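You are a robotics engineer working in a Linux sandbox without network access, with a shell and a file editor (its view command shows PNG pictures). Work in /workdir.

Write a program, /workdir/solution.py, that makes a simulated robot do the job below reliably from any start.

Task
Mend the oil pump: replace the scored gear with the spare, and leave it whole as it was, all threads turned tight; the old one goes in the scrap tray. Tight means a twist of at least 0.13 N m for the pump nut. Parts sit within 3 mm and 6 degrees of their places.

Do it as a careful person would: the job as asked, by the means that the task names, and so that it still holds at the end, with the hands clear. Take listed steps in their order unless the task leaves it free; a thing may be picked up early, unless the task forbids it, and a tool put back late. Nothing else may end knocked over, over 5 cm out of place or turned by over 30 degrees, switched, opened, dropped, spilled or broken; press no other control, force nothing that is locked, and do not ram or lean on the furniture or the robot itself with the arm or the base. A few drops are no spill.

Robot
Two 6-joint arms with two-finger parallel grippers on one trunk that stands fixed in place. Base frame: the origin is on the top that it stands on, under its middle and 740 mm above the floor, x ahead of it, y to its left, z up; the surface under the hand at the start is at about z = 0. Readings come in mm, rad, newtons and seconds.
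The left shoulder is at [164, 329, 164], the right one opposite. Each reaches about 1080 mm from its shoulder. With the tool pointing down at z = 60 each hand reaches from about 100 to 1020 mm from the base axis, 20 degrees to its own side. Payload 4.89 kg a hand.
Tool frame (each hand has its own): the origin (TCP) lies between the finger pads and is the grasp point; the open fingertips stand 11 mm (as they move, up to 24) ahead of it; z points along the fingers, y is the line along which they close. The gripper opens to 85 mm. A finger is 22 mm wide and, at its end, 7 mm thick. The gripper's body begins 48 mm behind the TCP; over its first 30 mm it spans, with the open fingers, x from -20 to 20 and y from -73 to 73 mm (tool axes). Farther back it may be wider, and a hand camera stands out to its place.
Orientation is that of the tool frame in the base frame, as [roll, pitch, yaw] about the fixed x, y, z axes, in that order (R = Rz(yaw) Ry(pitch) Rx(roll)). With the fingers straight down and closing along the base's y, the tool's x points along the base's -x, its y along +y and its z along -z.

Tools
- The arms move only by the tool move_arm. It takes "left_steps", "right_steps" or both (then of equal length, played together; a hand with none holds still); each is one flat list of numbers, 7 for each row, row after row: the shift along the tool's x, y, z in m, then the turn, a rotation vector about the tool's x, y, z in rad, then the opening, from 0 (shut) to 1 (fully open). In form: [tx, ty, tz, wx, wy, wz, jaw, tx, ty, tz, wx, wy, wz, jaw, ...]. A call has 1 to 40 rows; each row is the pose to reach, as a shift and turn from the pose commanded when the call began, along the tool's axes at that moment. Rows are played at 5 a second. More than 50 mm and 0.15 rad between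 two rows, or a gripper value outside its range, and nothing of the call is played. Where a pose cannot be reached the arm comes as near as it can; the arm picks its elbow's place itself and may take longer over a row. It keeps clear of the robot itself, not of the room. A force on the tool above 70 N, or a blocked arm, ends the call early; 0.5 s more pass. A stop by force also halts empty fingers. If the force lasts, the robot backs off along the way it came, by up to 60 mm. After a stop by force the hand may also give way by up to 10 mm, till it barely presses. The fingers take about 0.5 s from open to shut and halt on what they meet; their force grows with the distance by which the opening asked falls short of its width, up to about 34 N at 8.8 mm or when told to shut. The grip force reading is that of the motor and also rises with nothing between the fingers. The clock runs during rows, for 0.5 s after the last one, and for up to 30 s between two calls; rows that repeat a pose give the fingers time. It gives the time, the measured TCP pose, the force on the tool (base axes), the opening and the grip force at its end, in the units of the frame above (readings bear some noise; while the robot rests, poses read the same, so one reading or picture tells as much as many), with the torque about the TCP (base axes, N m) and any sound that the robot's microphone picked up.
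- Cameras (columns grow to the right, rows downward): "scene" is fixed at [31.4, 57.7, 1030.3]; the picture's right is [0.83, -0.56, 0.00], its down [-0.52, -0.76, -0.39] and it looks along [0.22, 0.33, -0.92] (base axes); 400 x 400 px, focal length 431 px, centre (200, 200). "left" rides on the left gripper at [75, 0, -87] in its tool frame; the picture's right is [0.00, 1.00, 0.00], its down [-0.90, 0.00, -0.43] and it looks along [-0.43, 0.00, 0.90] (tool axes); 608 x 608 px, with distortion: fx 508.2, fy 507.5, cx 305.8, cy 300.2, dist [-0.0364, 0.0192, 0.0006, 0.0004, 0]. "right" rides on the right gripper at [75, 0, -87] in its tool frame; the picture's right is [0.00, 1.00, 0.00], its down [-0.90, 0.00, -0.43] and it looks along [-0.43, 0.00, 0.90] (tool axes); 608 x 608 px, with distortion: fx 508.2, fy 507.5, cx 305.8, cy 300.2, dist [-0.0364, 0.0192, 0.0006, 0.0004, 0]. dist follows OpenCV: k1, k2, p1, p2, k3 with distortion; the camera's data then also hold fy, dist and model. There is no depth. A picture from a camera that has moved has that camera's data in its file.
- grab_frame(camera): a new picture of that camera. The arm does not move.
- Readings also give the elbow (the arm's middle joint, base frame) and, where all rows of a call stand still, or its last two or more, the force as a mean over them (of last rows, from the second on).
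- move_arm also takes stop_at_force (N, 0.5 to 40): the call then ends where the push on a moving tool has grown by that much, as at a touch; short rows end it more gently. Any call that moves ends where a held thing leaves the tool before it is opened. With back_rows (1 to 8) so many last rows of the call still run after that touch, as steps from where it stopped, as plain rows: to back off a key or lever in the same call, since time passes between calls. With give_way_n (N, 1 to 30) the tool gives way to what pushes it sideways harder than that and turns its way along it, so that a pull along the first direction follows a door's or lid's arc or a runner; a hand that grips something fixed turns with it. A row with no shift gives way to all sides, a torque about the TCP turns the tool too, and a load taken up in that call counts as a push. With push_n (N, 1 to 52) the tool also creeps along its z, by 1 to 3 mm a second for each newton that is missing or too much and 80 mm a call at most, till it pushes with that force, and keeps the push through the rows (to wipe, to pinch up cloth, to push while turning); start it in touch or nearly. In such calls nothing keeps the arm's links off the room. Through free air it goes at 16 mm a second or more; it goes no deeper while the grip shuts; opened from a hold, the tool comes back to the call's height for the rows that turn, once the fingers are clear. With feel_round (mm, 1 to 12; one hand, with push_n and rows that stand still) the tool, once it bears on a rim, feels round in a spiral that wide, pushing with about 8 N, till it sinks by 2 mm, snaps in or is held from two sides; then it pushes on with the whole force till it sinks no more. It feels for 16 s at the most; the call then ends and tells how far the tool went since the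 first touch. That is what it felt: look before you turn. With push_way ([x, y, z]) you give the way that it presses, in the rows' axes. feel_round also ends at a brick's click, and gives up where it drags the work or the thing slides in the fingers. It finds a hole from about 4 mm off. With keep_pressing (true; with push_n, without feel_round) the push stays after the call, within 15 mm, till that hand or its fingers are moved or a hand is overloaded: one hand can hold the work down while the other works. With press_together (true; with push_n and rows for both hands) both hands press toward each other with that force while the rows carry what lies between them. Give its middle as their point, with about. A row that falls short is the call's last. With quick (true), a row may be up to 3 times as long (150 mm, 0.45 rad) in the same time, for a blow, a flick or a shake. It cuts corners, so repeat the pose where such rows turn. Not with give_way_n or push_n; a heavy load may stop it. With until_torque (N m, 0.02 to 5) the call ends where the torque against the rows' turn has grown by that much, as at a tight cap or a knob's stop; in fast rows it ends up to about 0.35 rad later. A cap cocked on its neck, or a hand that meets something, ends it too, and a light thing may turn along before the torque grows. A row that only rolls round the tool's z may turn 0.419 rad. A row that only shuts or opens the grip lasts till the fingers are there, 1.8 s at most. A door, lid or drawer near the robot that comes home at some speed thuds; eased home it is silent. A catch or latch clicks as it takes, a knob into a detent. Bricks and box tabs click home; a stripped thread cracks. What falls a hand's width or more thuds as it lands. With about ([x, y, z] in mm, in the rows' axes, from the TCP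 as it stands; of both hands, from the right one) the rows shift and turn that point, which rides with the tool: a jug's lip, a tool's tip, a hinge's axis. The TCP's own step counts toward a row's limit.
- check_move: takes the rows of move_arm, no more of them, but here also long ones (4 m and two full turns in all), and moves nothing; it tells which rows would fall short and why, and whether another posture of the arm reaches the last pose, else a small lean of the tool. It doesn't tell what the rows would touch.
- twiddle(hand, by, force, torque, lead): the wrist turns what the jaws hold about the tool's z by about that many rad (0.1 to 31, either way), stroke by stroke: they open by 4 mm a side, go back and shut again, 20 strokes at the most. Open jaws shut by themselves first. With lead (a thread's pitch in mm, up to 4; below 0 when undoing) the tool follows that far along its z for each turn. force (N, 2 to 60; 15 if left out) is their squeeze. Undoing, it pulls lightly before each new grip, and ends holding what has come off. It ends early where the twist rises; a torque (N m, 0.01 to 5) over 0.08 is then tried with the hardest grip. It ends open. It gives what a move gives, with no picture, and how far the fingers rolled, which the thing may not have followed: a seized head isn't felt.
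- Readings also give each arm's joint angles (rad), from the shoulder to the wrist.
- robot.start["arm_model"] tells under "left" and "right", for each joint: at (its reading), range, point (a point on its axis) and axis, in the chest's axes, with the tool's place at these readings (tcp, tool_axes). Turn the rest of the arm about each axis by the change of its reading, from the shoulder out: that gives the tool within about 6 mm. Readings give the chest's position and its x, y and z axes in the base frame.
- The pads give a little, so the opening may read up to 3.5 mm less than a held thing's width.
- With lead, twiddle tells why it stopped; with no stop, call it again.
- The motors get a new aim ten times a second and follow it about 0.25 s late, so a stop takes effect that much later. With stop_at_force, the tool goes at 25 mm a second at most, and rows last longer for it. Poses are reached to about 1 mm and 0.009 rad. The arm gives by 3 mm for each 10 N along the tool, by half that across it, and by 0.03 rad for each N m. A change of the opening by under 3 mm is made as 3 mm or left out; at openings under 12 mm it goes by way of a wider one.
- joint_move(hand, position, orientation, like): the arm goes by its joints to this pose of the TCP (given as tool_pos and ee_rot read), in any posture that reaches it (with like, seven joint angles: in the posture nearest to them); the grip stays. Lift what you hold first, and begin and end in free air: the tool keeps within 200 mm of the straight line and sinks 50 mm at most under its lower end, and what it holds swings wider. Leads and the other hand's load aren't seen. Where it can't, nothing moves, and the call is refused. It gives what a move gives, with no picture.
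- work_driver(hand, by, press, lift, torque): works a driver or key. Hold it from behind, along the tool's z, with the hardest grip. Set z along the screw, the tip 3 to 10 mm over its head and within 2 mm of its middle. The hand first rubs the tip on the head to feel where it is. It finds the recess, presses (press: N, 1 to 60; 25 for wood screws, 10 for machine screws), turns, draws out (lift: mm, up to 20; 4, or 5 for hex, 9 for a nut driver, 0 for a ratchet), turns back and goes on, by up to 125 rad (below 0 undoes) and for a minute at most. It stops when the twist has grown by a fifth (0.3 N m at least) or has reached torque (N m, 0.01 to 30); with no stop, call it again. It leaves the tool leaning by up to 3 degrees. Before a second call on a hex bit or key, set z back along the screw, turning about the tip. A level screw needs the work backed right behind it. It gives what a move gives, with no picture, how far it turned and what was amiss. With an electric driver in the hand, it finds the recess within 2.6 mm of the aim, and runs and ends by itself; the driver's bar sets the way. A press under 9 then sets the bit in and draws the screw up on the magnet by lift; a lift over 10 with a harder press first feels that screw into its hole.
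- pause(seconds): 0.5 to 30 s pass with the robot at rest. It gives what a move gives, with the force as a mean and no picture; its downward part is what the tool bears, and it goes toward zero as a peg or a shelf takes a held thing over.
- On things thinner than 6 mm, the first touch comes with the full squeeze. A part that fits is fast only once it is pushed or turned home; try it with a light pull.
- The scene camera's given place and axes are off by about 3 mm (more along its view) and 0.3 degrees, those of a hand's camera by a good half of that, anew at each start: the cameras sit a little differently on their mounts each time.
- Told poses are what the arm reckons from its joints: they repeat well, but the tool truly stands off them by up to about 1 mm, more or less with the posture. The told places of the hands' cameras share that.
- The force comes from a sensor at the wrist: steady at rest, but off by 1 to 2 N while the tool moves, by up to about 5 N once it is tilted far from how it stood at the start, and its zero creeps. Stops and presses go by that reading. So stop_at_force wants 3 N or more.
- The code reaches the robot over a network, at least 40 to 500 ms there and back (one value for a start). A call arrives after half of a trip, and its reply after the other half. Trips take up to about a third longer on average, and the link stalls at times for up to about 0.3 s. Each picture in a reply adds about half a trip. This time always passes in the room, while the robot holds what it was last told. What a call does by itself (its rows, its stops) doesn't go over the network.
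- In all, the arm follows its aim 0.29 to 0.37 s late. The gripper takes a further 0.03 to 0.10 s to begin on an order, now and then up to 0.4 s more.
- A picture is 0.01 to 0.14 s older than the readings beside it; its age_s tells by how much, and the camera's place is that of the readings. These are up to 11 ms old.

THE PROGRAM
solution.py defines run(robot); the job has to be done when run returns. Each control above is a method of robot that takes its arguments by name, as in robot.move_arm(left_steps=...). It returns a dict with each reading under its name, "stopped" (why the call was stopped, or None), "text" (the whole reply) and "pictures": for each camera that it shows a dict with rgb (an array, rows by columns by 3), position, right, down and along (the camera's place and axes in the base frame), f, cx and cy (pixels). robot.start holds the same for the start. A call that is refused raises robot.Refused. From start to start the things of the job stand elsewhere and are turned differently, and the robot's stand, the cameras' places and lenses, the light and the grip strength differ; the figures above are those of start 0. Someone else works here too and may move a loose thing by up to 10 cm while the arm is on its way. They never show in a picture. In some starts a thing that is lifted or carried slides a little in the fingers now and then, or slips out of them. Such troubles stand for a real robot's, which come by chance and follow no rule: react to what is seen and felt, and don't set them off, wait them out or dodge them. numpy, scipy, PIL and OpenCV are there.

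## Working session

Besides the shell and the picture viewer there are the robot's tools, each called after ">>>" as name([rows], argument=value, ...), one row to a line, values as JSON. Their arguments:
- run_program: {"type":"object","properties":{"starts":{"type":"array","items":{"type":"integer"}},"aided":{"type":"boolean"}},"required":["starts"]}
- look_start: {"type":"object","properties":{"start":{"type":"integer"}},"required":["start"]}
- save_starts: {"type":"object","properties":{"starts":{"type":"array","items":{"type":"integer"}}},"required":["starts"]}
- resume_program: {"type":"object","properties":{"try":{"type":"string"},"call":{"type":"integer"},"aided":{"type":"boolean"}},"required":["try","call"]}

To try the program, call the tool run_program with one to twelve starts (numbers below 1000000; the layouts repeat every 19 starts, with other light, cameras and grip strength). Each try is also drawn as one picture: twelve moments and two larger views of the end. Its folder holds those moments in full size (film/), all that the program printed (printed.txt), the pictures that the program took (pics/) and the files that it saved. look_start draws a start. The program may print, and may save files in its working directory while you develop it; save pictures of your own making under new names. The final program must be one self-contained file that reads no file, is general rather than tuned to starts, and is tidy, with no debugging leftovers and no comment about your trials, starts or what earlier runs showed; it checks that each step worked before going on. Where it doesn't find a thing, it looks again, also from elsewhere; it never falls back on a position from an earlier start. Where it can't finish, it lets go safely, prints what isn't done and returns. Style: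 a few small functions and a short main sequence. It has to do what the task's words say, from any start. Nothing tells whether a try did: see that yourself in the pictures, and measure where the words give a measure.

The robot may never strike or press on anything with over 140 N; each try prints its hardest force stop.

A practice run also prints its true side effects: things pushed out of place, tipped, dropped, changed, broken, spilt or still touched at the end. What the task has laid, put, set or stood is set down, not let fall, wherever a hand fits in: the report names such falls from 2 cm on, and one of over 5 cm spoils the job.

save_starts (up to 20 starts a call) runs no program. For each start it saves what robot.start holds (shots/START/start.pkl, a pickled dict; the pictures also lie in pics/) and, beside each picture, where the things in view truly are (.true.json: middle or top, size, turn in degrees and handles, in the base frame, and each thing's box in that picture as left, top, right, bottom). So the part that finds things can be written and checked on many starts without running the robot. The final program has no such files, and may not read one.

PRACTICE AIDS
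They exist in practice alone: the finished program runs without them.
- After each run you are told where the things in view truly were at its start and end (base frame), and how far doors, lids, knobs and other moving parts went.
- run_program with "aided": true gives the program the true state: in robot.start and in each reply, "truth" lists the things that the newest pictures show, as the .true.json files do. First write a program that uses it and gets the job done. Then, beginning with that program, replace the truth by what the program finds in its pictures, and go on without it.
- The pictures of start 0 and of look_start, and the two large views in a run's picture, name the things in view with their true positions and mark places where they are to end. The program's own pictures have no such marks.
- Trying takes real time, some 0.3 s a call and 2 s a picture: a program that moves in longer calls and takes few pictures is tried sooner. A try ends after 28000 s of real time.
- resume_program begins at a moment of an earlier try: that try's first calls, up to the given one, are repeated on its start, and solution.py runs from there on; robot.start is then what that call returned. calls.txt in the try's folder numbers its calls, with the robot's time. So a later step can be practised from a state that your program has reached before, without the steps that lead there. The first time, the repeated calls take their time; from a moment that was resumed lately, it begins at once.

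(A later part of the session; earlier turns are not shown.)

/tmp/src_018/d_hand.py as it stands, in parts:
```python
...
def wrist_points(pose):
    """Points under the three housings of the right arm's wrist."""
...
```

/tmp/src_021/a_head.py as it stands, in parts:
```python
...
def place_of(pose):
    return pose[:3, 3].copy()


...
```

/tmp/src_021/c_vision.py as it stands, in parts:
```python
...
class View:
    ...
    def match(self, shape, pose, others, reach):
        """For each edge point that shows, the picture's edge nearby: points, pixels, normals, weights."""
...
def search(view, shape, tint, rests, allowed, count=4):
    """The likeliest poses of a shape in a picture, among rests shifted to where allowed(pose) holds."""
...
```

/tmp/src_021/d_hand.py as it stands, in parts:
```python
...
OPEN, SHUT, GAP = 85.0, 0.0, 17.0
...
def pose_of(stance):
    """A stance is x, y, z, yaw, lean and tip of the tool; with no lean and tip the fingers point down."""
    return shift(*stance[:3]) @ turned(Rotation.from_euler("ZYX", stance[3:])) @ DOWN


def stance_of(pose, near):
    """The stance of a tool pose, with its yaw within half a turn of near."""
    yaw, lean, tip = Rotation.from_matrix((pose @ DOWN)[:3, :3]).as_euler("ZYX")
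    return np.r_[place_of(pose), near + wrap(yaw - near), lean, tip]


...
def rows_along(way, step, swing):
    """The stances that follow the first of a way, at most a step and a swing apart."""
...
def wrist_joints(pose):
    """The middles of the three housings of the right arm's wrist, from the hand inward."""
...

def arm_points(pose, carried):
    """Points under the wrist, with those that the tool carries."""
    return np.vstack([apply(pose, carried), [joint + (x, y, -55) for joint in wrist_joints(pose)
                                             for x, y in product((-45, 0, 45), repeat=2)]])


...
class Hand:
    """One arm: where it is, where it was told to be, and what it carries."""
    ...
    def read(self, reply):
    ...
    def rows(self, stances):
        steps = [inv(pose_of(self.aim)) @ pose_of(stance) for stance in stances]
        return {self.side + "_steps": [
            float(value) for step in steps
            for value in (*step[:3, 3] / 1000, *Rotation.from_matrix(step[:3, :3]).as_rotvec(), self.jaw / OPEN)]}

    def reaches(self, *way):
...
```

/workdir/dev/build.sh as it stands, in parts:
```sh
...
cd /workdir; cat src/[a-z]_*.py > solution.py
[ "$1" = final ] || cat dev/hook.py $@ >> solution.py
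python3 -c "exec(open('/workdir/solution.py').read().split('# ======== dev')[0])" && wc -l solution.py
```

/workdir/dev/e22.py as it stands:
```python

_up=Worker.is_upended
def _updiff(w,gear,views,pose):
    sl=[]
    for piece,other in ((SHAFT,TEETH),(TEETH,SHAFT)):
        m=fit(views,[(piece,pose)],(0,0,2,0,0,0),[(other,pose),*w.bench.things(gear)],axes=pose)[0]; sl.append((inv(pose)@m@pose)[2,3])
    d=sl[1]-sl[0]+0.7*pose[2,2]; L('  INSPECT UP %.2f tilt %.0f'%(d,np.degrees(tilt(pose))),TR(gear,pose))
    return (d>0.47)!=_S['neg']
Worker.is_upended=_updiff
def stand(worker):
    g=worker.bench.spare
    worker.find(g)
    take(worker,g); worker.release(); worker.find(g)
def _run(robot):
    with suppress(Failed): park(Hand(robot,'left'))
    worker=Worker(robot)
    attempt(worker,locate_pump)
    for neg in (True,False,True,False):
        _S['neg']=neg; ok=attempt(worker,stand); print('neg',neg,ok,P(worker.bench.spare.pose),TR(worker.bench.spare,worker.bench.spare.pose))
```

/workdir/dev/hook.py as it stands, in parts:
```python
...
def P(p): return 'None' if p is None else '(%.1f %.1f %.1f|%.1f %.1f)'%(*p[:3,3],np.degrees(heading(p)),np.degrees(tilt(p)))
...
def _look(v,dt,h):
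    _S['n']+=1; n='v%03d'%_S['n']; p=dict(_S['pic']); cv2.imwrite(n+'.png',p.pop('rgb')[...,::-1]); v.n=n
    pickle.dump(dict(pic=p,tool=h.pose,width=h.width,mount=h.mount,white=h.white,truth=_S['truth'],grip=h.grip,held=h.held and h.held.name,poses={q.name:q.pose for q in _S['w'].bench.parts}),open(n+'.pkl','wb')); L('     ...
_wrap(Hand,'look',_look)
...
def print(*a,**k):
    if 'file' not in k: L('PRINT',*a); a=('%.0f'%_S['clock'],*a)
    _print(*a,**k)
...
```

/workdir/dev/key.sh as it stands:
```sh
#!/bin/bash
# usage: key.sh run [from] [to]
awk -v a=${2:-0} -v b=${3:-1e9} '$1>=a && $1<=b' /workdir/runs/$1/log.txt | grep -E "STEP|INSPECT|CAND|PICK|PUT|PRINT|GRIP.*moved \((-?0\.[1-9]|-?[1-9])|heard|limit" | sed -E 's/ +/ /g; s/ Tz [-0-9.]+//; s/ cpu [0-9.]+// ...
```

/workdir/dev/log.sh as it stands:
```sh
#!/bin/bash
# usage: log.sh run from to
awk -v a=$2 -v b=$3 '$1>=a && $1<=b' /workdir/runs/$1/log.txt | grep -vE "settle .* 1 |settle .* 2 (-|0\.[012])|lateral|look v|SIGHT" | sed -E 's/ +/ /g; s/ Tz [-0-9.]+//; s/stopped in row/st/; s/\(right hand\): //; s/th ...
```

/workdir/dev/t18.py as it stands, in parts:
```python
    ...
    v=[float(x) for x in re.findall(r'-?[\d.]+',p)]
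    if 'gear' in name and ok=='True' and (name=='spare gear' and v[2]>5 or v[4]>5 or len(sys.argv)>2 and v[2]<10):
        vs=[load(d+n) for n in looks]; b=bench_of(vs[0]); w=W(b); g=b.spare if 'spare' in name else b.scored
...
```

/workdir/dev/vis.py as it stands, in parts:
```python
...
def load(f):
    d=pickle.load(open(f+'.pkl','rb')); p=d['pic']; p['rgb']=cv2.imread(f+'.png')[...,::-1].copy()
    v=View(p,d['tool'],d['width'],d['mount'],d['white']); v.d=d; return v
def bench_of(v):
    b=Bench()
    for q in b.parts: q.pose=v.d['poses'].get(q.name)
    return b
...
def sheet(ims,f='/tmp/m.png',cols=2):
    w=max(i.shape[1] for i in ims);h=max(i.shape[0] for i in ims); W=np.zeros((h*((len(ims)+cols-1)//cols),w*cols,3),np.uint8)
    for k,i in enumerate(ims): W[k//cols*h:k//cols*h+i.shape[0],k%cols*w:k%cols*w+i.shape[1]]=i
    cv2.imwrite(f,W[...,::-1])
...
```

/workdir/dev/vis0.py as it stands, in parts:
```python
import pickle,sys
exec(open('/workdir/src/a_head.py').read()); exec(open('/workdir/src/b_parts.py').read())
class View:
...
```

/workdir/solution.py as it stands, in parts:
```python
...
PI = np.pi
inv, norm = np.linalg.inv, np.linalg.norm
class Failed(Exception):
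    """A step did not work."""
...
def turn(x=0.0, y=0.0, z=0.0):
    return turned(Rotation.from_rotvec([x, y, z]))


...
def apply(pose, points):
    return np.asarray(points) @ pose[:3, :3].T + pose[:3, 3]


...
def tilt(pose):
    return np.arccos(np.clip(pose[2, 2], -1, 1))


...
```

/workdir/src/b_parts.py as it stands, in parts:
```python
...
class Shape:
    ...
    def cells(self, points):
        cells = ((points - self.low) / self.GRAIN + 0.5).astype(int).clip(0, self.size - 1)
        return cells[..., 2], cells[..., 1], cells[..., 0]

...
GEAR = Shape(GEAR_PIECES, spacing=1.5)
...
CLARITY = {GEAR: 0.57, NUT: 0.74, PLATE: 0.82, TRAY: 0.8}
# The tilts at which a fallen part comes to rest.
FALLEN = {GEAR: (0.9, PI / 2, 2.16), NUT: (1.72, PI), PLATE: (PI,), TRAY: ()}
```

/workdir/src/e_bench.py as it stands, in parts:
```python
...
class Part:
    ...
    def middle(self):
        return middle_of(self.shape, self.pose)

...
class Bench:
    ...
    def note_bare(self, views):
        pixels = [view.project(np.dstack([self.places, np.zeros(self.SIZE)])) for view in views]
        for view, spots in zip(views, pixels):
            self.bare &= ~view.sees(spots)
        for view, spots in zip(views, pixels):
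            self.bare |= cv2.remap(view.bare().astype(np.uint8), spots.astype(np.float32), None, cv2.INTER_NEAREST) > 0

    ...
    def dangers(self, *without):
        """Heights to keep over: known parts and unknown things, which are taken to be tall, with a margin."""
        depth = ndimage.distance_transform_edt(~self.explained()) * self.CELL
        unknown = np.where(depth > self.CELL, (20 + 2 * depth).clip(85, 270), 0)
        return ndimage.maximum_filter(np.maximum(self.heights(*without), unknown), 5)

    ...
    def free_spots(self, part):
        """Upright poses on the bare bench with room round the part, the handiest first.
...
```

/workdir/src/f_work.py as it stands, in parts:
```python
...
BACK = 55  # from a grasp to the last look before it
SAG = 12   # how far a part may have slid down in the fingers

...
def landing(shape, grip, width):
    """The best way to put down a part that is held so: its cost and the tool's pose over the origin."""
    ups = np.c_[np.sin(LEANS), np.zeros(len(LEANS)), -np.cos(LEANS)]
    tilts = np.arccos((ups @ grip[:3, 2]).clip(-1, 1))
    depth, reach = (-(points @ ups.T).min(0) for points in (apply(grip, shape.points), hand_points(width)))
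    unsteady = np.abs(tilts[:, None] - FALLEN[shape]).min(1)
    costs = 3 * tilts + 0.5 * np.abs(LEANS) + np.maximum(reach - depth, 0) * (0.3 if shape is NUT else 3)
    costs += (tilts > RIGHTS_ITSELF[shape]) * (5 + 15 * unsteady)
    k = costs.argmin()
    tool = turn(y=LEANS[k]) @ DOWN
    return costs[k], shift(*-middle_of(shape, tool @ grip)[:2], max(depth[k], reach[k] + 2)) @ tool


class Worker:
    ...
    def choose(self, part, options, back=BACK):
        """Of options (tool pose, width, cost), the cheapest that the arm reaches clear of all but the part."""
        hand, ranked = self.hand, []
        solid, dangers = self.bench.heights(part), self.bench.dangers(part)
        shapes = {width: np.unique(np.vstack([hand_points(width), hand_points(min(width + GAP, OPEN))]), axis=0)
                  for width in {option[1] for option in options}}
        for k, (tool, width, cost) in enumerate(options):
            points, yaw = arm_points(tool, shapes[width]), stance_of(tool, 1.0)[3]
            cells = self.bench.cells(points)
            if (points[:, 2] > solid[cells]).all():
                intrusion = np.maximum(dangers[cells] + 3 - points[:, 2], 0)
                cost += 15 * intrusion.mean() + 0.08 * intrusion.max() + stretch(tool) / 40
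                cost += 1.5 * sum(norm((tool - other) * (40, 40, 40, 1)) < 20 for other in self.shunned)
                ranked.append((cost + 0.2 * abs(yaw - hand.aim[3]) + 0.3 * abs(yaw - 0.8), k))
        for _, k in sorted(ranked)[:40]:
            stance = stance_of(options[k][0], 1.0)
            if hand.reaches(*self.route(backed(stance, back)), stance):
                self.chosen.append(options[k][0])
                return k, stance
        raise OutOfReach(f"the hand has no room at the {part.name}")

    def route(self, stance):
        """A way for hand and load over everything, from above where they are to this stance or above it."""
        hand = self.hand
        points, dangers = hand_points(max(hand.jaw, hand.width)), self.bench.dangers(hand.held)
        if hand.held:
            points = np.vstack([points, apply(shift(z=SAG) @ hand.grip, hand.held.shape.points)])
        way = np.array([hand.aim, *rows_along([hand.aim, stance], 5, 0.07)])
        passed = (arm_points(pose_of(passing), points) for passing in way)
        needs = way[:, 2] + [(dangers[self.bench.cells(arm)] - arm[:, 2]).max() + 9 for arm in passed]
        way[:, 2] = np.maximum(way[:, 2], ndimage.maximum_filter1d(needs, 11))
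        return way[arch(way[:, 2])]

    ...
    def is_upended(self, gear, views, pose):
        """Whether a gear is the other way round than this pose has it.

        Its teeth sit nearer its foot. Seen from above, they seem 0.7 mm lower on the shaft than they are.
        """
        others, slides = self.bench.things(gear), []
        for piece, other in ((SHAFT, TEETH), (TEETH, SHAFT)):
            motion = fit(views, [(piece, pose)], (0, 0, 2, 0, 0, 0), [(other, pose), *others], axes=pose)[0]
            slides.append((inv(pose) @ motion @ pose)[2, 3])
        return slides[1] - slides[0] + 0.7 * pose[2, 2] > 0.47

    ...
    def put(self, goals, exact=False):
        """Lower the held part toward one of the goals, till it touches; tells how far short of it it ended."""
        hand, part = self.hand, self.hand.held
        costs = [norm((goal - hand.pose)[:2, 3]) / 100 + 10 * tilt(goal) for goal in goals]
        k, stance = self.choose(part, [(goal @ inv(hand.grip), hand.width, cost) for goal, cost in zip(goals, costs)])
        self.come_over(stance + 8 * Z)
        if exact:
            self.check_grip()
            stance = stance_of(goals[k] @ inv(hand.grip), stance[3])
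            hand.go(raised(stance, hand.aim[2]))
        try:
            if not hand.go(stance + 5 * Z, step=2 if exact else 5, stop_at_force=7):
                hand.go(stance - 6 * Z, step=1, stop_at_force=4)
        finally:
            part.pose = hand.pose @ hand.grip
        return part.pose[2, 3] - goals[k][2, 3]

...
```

View /workdir/runs/022_start11/film/08_379s.png

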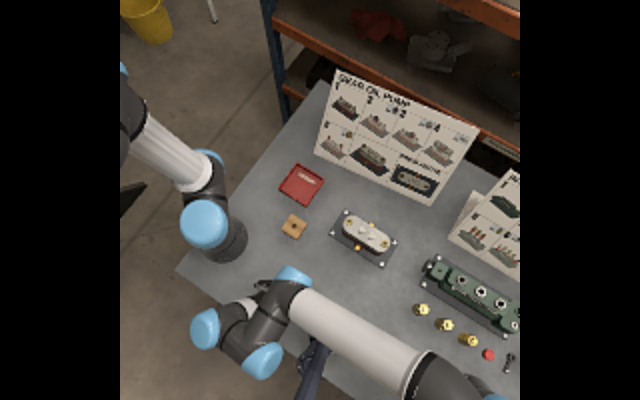

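```bash
cd /workdir && cat > dev/maps.py <<'E'
exec(open('/workdir/dev/vis.py').read())
import re
def rebuild(run,t):
    d='/workdir/runs/'+run+'/'; b=None; group=[]; groups=[]; last=None
    for l in open(d+'log.txt'):
        if not re.match(r' *[\d.]+ #',l): continue
        if float(l.split()[0])>t: break
        m=re.search(r'look (v\d+)',l)
        if m:
            last=m.group(1); tool=pickle.load(open(d+last+'.pkl','rb'))['tool']
            if tool[2,3]>300: group.append(last)
            elif group: groups.append(group); group=[]
        if ('CAND' in l or 'STEP' in l) and group: groups.append(group); group=[]
    b=bench_of(load(d+last))
    for g in groups: b.note_bare([load(d+n) for n in g])
    return b
def draw(b,*without):
    dg=b.dangers(*without); im=cv2.applyColorMap((dg/270*255).astype(np.uint8),cv2.COLORMAP_JET)[...,::-1].copy(); im[dg==0]=255
    im=cv2.resize(im[::-1,::-1],None,fx=2,fy=2,interpolation=cv2.INTER_NEAREST)
    for x in range(-100,800,100):
        for y in range(-400,700,100):
            i,j=b.cells(np.array([x,y])); cv2.circle(im,(int(2*(359-j)),int(2*(299-i))),4 if x==0 and y==0 else 2,(0,0,0),-1)
    return im
def mark(b,im,p,c=(255,0,255)):
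    i,j=b.cells(np.array(p)); cv2.circle(im,(int(2*(359-j)),int(2*(299-i))),5,c,2)
E
cat > /tmp/a.py <<'E'
exec(open('/workdir/dev/maps.py').read())
ims=[]
for run,t in (('022_start1',421),('022_start11',106),('022_start17',300),('022_start13',760)):
    b=rebuild(run,t); im=draw(b,b.spare); mark(b,im,b.spare.middle())
    for s in b.free_spots(b.spare): mark(b,im,place_of(s),(0,160,0))
    ims.append(im)
sheet(ims)
E
OMP_NUM_THREADS=1 python3 /tmp/a.py; dev/log.sh 022_start1 420 432 200 | grep -E "check|choose"; dev/log.sh 022_start11 105 117 200 | grep -E "check|choose"; dev/key.sh 022_start17 60 330 | sed -E 's/spare gear//; s/T spare//' | cut -c1-120 | grep -v "UP\|PICK"; dev/key.sh 022_start13 660 1000 | sed -E 's/spare gear//; s/T spare//' | cut -c1-120 | grep -v "PICK"
```

```text
 420.8 #234 check right hand would fall short: row 4 (row 4: the arm would meet the robot's body; short by 62.0 mm and 0.0 rad; no clear posture reaches the last pose from here; it does wi
 420.8 #235 check right hand would fall short: row 4 (row 4: the arm would meet the robot's body; short by 57.0 mm and 0.0 rad; no clear posture reaches the last pose from here; it does wi
 420.8 #236 choose 320 (111.10 -71.07 36.53 1.05 -0.30 0.01) w 39 cost 8.8 cpu 0.1
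 430.1 #242 choose 132 (96.58 -86.21 39.02 0.52 0.40 0.00) w 39.1 cost 9.2 cpu 0.1
 105.2 #63 check right hand would fall short: row 8, 9, 10 (row 8: the arm would meet the robot's body; short by 5.0 mm and 0.349 rad; no clear posture reaches the last pose from here; it
 105.2 #64 check right hand would fall short: row 6, 7, 8, 9, 10 (row 6: the arm would meet the robot's body; short by 1.0 mm and 0.087 rad; no clear posture reaches the last pose from he
 105.2 #65 choose 319 (125.39 89.93 31.69 0.52 -0.15 -0.00) w 39 cost 8.4 cpu 0.2
 116.7 #71 choose 132 (131.79 93.32 32.95 0.52 0.55 0.00) w 39.2 cost 9.3 cpu 0.1
 67.8 #34 INSPECT  True (447.9 32.9 57.2|14.8 179.3)  (447 34 29) yaw -21.0 tilt 0 d=(0.6 -1.1 -0.8)
 93.2 #45 PUT (267.8 -76.3 20.6|-9.4 89.7) short 1.0
 102.8 #52 INSPECT  True (267.5 -77.7 21.9|111.3 93.2)  (281 -101 20) yaw 29.0 tilt 90 d=(1.2 -1.7 0.3)
 138.5 #63 PUT (245.8 -79.4 7.2|-90.5 50.2) short 2.6
 147.0 #70 INSPECT  True (239.8 -89.3 19.1|-0.7 90.0)  (239 -116 19) yaw -1.0 tilt 90 d=(0.4 -2.3 0.1)
 169.5 #81 PUT (221.5 -95.0 6.5|-94.0 49.8) short 1.9
 177.2 #88 INSPECT  True (214.4 -105.2 19.8|141.2 92.5)  (200 -128 19) yaw -31.0 tilt 90 d=(-0.4 -2.1 -0.5)
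 198.3 #99 PUT (172.4 -118.7 6.5|-148.2 52.3) short 1.4
 206.6 #106 INSPECT  True (167.9 -129.5 20.3|137.5 93.7)  (153 -153 19) yaw -31.0 tilt 90 d=(-0.0 -1.3 -0.6)
 206.6 #106 PRINT Trouble: the  does not stand up
 216.1 #112 INSPECT  True (167.5 -129.6 20.6|-21.4 93.0)  (153 -153 19) yaw -31.0 tilt 90 d=(-0.3 -1.5 0.0)
 234.2 #123 PUT (137.3 -106.6 6.5|-92.9 50.2) short 1.9
 241.8 #130 INSPECT  True (132.6 -118.7 21.0|137.7 93.8)  (118 -142 19) yaw -31.0 tilt 90 d=(-0.3 -1.6 0.1)
 263.5 #141 PUT (137.7 -118.9 7.0|-146.7 50.8) short 2.4
 271.3 #148 INSPECT  True (132.7 -131.8 20.3|145.3 93.0)  (120 -156 19) yaw -26.0 tilt 90 d=(0.2 -1.9 -0.2)
 293.4 #159 PUT (137.2 -119.7 6.7|-146.9 49.9) short 2.1
 301.5 #166 INSPECT  True (132.3 -133.8 20.6|144.1 93.6)  (120 -158 19) yaw -26.0 tilt 90 d=(-0.0 -2.0 -0.3)
 323.1 #177 PUT (138.2 -118.2 6.0|-147.9 51.0) short 1.3
 664.3 #311 INSPECT UP 0.73 tilt 0  (162 -101 29) yaw -14.0 tilt 180 d=(-0.9 0.4 1.2)
 664.3 #311 INSPECT  True (161.2 -100.5 0.0|129.5 0.0)  (162 -101 29) yaw -14.0 tilt 180 d=(-0.8 0.5 -0.0)
 664.3 #311 PRINT neg True True (161.2 -100.5 0.0|129.5 0.0)  (162 -101 29) yaw -14.0 tilt 180 d=(-0.8 0.5 -0.0)
 664.3 #311 STEP stand
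 685.6 #316 INSPECT UP 0.79 tilt 0  (162 -101 29) yaw -14.0 tilt 180 d=(-0.9 0.6 0.7)
 685.6 #316 INSPECT  True (161.0 -100.4 58.2|129.5 179.8)  (162 -101 29) yaw -14.0 tilt 180 d=(-0.9 0.6 0.2)
 724.9 #327 PUT (169.7 -101.4 20.4|89.2 88.2) short 1.4
 733.9 #334 INSPECT UP 0.33 tilt 90  (199 -102 20) yaw -91.0 tilt 90 d=(-0.2 1.1 -0.1)
 733.9 #334 INSPECT  True (227.8 -101.5 19.7|-91.0 89.6)  (199 -102 20) yaw -91.0 tilt 90 d=(-0.2 1.1 -0.1)
 773.8 #345 PUT (198.1 -90.2 1.0|-31.4 0.9) short 0.9
 782.5 #352 INSPECT UP 0.57 tilt 0  (198 -90 29) yaw -17.0 tilt 180 d=(-0.5 0.3 1.1)
 782.5 #352 INSPECT  True (197.4 -89.8 58.4|-17.1 179.9)  (198 -90 29) yaw -17.0 tilt 180 d=(-0.6 0.2 0.4)
 806.0 #363 PUT (208.4 -43.8 20.1|-61.7 88.5) short 1.1
 814.5 #370 INSPECT UP 0.13 tilt 90  (235 -29 20) yaw -62.0 tilt 90 d=(-0.6 0.5 -0.5)
 814.5 #370 INSPECT  True (209.0 -42.4 19.4|-61.5 90.0)  (235 -29 20) yaw -62.0 tilt 90 d=(-0.6 0.5 -0.5)
 835.2 #381 PUT (214.4 -41.6 5.2|-72.5 52.6) short -0.6
 842.9 #388 INSPECT UP 0.22 tilt 52  (237 -35 22) yaw -72.0 tilt 54 d=(-0.8 0.2 0.5)
 842.9 #388 INSPECT  True (214.6 -41.9 4.5|45.8 51.6)  (237 -35 22) yaw -72.0 tilt 54 d=(-0.8 0.2 0.5)
 842.9 #388 PRINT Trouble: the  does not stand up
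 852.3 #394 INSPECT UP -0.07 tilt 53  (237 -35 22) yaw -72.0 tilt 54 d=(-0.7 0.3 0.2)
 852.3 #394 INSPECT  True (214.3 -41.8 4.6|46.5 52.7)  (237 -35 22) yaw -72.0 tilt 54 d=(-0.7 0.3 0.2)
 874.5 #407 PUT (246.1 -89.2 18.6|-12.9 1.1) short 18.5
 874.5 #407 PRINT Trouble: something lies where the  was to go
 880.3 #413 PUT (173.1 -102.0 16.9|-42.6 1.1) short 16.8
 892.7 #421 INSPECT UP -0.59 tilt 90  (195 -139 19) yaw -149.0 tilt 90 d=(-0.4 0.4 0.3)
 892.7 #421 INSPECT  True (179.6 -113.8 19.2|30.9 89.9)  (195 -139 19) yaw -149.0 tilt 90 d=(-0.4 0.4 0.3)
 924.0 #432 PUT (137.9 -22.7 4.3|-122.1 50.1) short -0.3
 932.8 #439 INSPECT UP 1.19 tilt 124  (121 -39 22) yaw 137.0 tilt 54 d=(0.7 1.8 -0.3)
 932.8 #439 INSPECT  True (136.5 -20.6 5.4|-162.4 54.5)  (121 -39 22) yaw 137.0 tilt 54 d=(-0.3 0.9 0.2)
 971.4 #451 PUT (101.8 -66.4 0.1|-151.4 0.4) short 0.1
 979.8 #458 INSPECT UP 0.05 tilt 0  (102 -67 29) yaw 137.0 tilt 0 d=(-0.5 0.7 -0.2)
 979.8 #458 INSPECT  True (101.4 -66.4 0.0|-151.1 0.0)  (102 -67 29) yaw 137.0 tilt 0 d=(-0.6 0.6 0.0)
 997.7 #471 INSPECT UP 0.11 tilt 0  (101 -67 29) yaw 137.0 tilt 0 d=(-0.3 1.2 -0.7)
 997.7 #471 INSPECT  True (100.6 -65.8 0.0|-150.7 0.0)  (101 -67 29) yaw 137.0 tilt 0 d=(-0.4 1.2 -0.0)
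 997.7 #471 PRINT neg False True (100.6 -65.8 0.0|-150.7 0.0)  (101 -67 29) yaw 137.0 tilt 0 d=(-0.4 1.2 -0.0)
```

View /tmp/m.png

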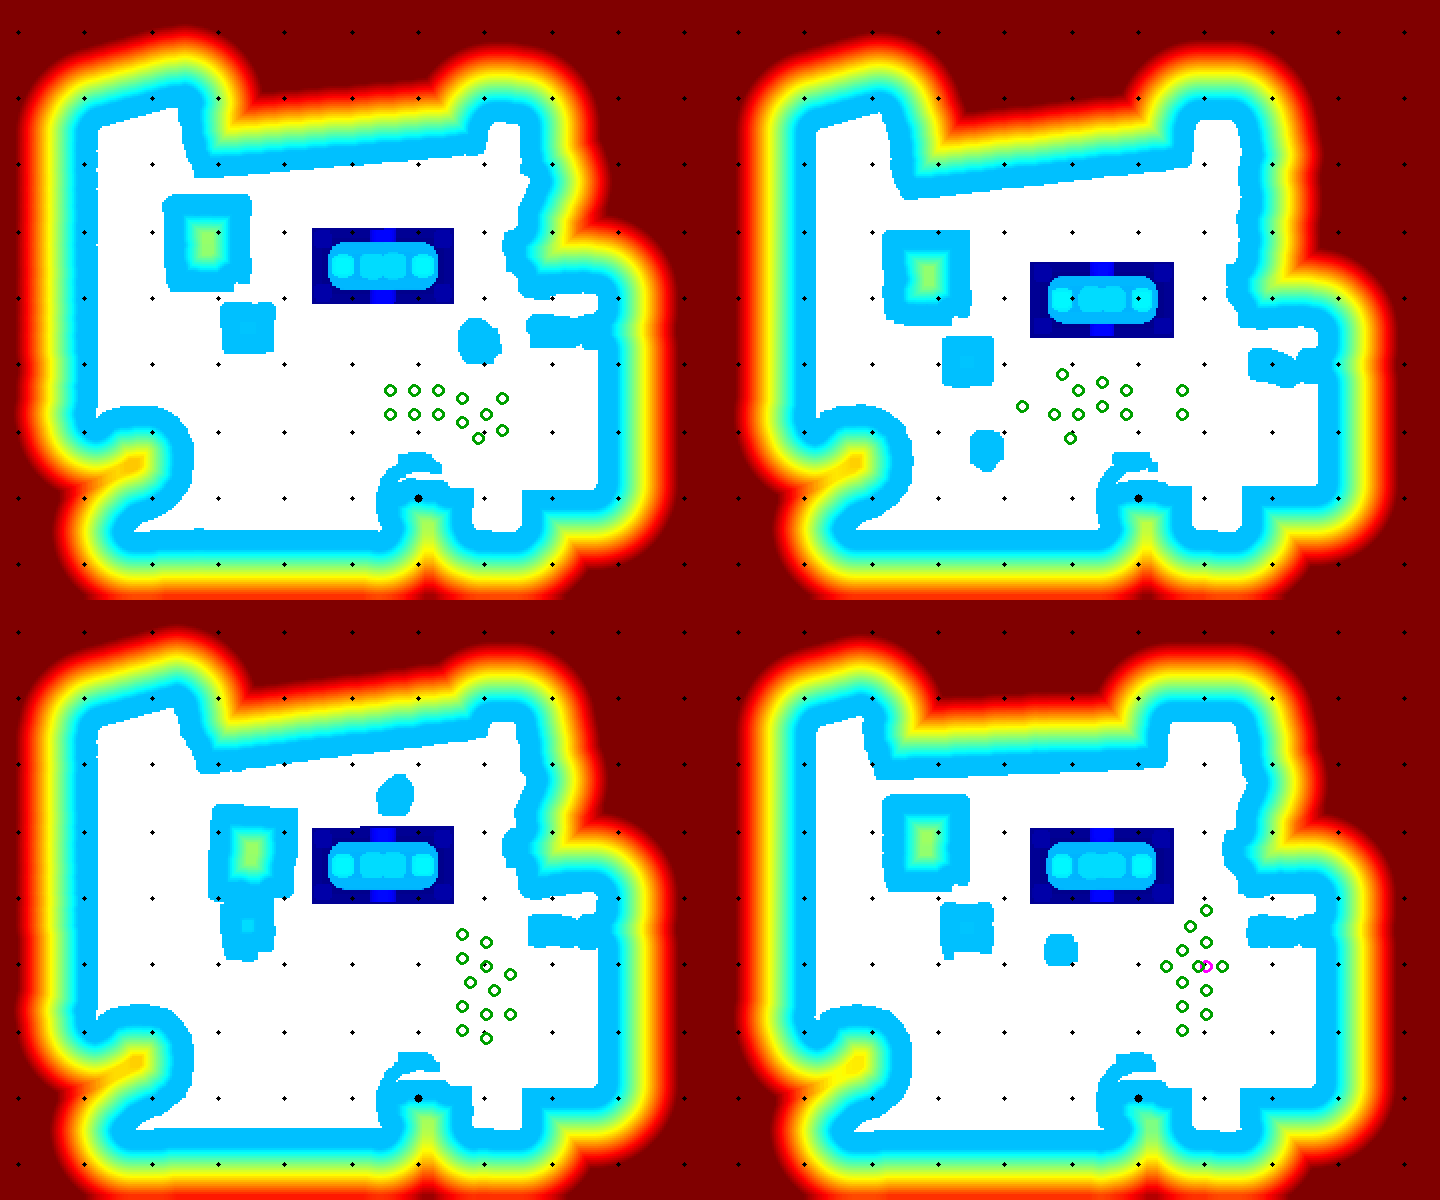

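```bash
cd /workdir && python3 - <<'E'
def sub(f,a,b):
    s=open(f).read(); assert s.count(a)==1,(f,a,s.count(a)); open(f,'w').write(s.replace(a,b))
sub('src/d_hand.py','''        steps = [inv(pose_of(self.aim)) @ pose_of(stance) for stance in stances]
        return {self.side + "_steps": [
            float(value) for step in steps
            for value in (*step[:3, 3] / 1000, *Rotation.from_matrix(step[:3, :3]).as_rotvec(), self.jaw / OPEN)]}
''','''        """The stances as rows for the robot, with turns that go on smoothly past half a turn."""
        values, spin = [], np.zeros(3)
        for stance in stances:
            step = inv(pose_of(self.aim)) @ pose_of(stance)
            short = Rotation.from_matrix(step[:3, :3]).as_rotvec()
            long = short * (1 - 2 * PI / norm(short)) if norm(short) > 0.1 else short
            spin = long if norm(long - spin) < norm(short - spin) else short
            values += [*step[:3, 3] / 1000, *spin, self.jaw / OPEN]
        return {self.side + "_steps": [float(value) for value in values]}
''')
sub('src/d_hand.py','''def arm_points(pose, carried):
    """Points under the wrist, with those that the tool carries."""
    return np.vstack([apply(pose, carried), [joint + (x, y, -55) for joint in wrist_joints(pose)
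                                             for x, y in product((-45, 0, 45), repeat=2)]])
''','''def wrist_points(pose):
    """Points under the wrist's housings."""
    return np.array([joint + (x, y, -70) for joint in wrist_joints(pose) for x, y in product((-55, 0, 55), repeat=2)])
''')
sub('src/f_work.py','''            points, yaw = arm_points(tool, shapes[width]), stance_of(tool, 1.0)[3]
            cells = self.bench.cells(points)
            if (points[:, 2] > solid[cells]).all():
''','''            wrist, yaw = wrist_points(tool), stance_of(tool, 1.0)[3]
            points = np.vstack([apply(tool, shapes[width]), wrist])
            cells = self.bench.cells(points)
            if (points[:, 2] > solid[cells]).all() and (wrist[:, 2] > dangers[cells][-len(wrist):].clip(0, 150)).all():
''')
sub('src/f_work.py','''        passed = (arm_points(pose_of(passing), points) for passing in way)
''','''        passed = (np.vstack([apply(pose, points), wrist_points(pose)]) for pose in map(pose_of, way))
''')
sub('src/f_work.py','SAG = 12 ','SAG = 6  ')
sub('src/f_work.py','pose[2, 2] > 0.47','pose[2, 2] > 0.43')
sub('src/f_work.py','''    unsteady = np.abs(tilts[:, None] - FALLEN[shape]).min(1)
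''','')
sub('src/f_work.py','(5 + 15 * unsteady)','(5 + 15 * np.abs(tilts - FALLEN[shape][0]))')
sub('src/b_parts.py','''# The tilts at which a fallen part comes to rest.
FALLEN = {GEAR: (0.9, PI / 2, 2.16)''','''# The tilts at which a fallen part comes to rest, the steadiest first.
FALLEN = {GEAR: (PI / 2, 0.9, 2.16)''')
sub('src/f_work.py','''till it touches; tells how far short of it it ended."""
        hand, part = self.hand, self.hand.held
        costs = [norm((goal - hand.pose)[:2, 3]) / 100 + 10 * tilt(goal) for goal in goals]
''','''till it touches; tells how far short of it it ended.

        A part that has to lie is best laid with its top away from the arm, from where it can be stood up.
        """
        hand, part = self.hand, self.hand.held
        costs = [norm((goal - hand.pose)[:2, 3]) / 100 + 10 * tilt(goal) - 2.5 * goal[1, 2] for goal in goals]
''')
sub('dev/e22.py','d>0.47','d>0.43')
sub('dev/hook.py',"poses={q.name:q.pose for q in _S['w'].bench.parts})","poses={q.name:q.pose for q in _S['w'].bench.parts},bare=np.packbits(_S['w'].bench.bare))")
sub('dev/vis.py',"    return b\n","    if 'bare' in v.d: b.bare=np.unpackbits(v.d['bare']).reshape(b.SIZE)>0\n    return b\n")
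E
cat > dev/e23.py <<'E'

# stress test: the hook opens the fingers during some carries
_rng={}
_go3=Hand.go
def _dropping(h,*way,**k):
    if not _rng: _rng['r']=np.random.default_rng(int(abs(sum(h.robot.start['right_joint angles']))*1e5)+SEED); _rng['n']={}
    r=_rng['r']
    if h.held and k.get('step')==15 and _rng['n'].get(h.held.name,0)<LIMIT.get(h.held.name,1) and r.random()<CHANCE.get(h.held.name,.4):
        rows=rows_along([h.aim,*way],15,0.14)
        if len(rows)>3:
            n=r.integers(2,min(len(rows),39)); part=h.held; _rng['n'][part.name]=_rng['n'].get(part.name,0)+1
            st=h.rows(rows[:n+1]); v=st['right_steps']; v[-1]=v[-8]=min(h.width+14,85)/85
            h.read(h.robot.move_arm(**st)); h.aim=h.stance; h.held=None; h.jaw=h.width
            print('INJECTED drop of',part.name,'at',P(h.pose@h.grip)); raise Failed(f"the {part.name} slipped out of the fingers")
    return _go3(h,*way,**k)
Hand.go=_dropping
SEED=0
LIMIT={'spare gear':1,'scored gear':1,'end plate':2}
CHANCE={'spare gear':.9,'scored gear':.6,'end plate':.5,'first nut':.3,'second nut':.3}
E
dev/build.sh dev/e23.py; grep -n "arm_points" src/*.py; python3 -c "import ast;ast.parse(open('/workdir/solution.py').read())"
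```

```text
1394 solution.py
```

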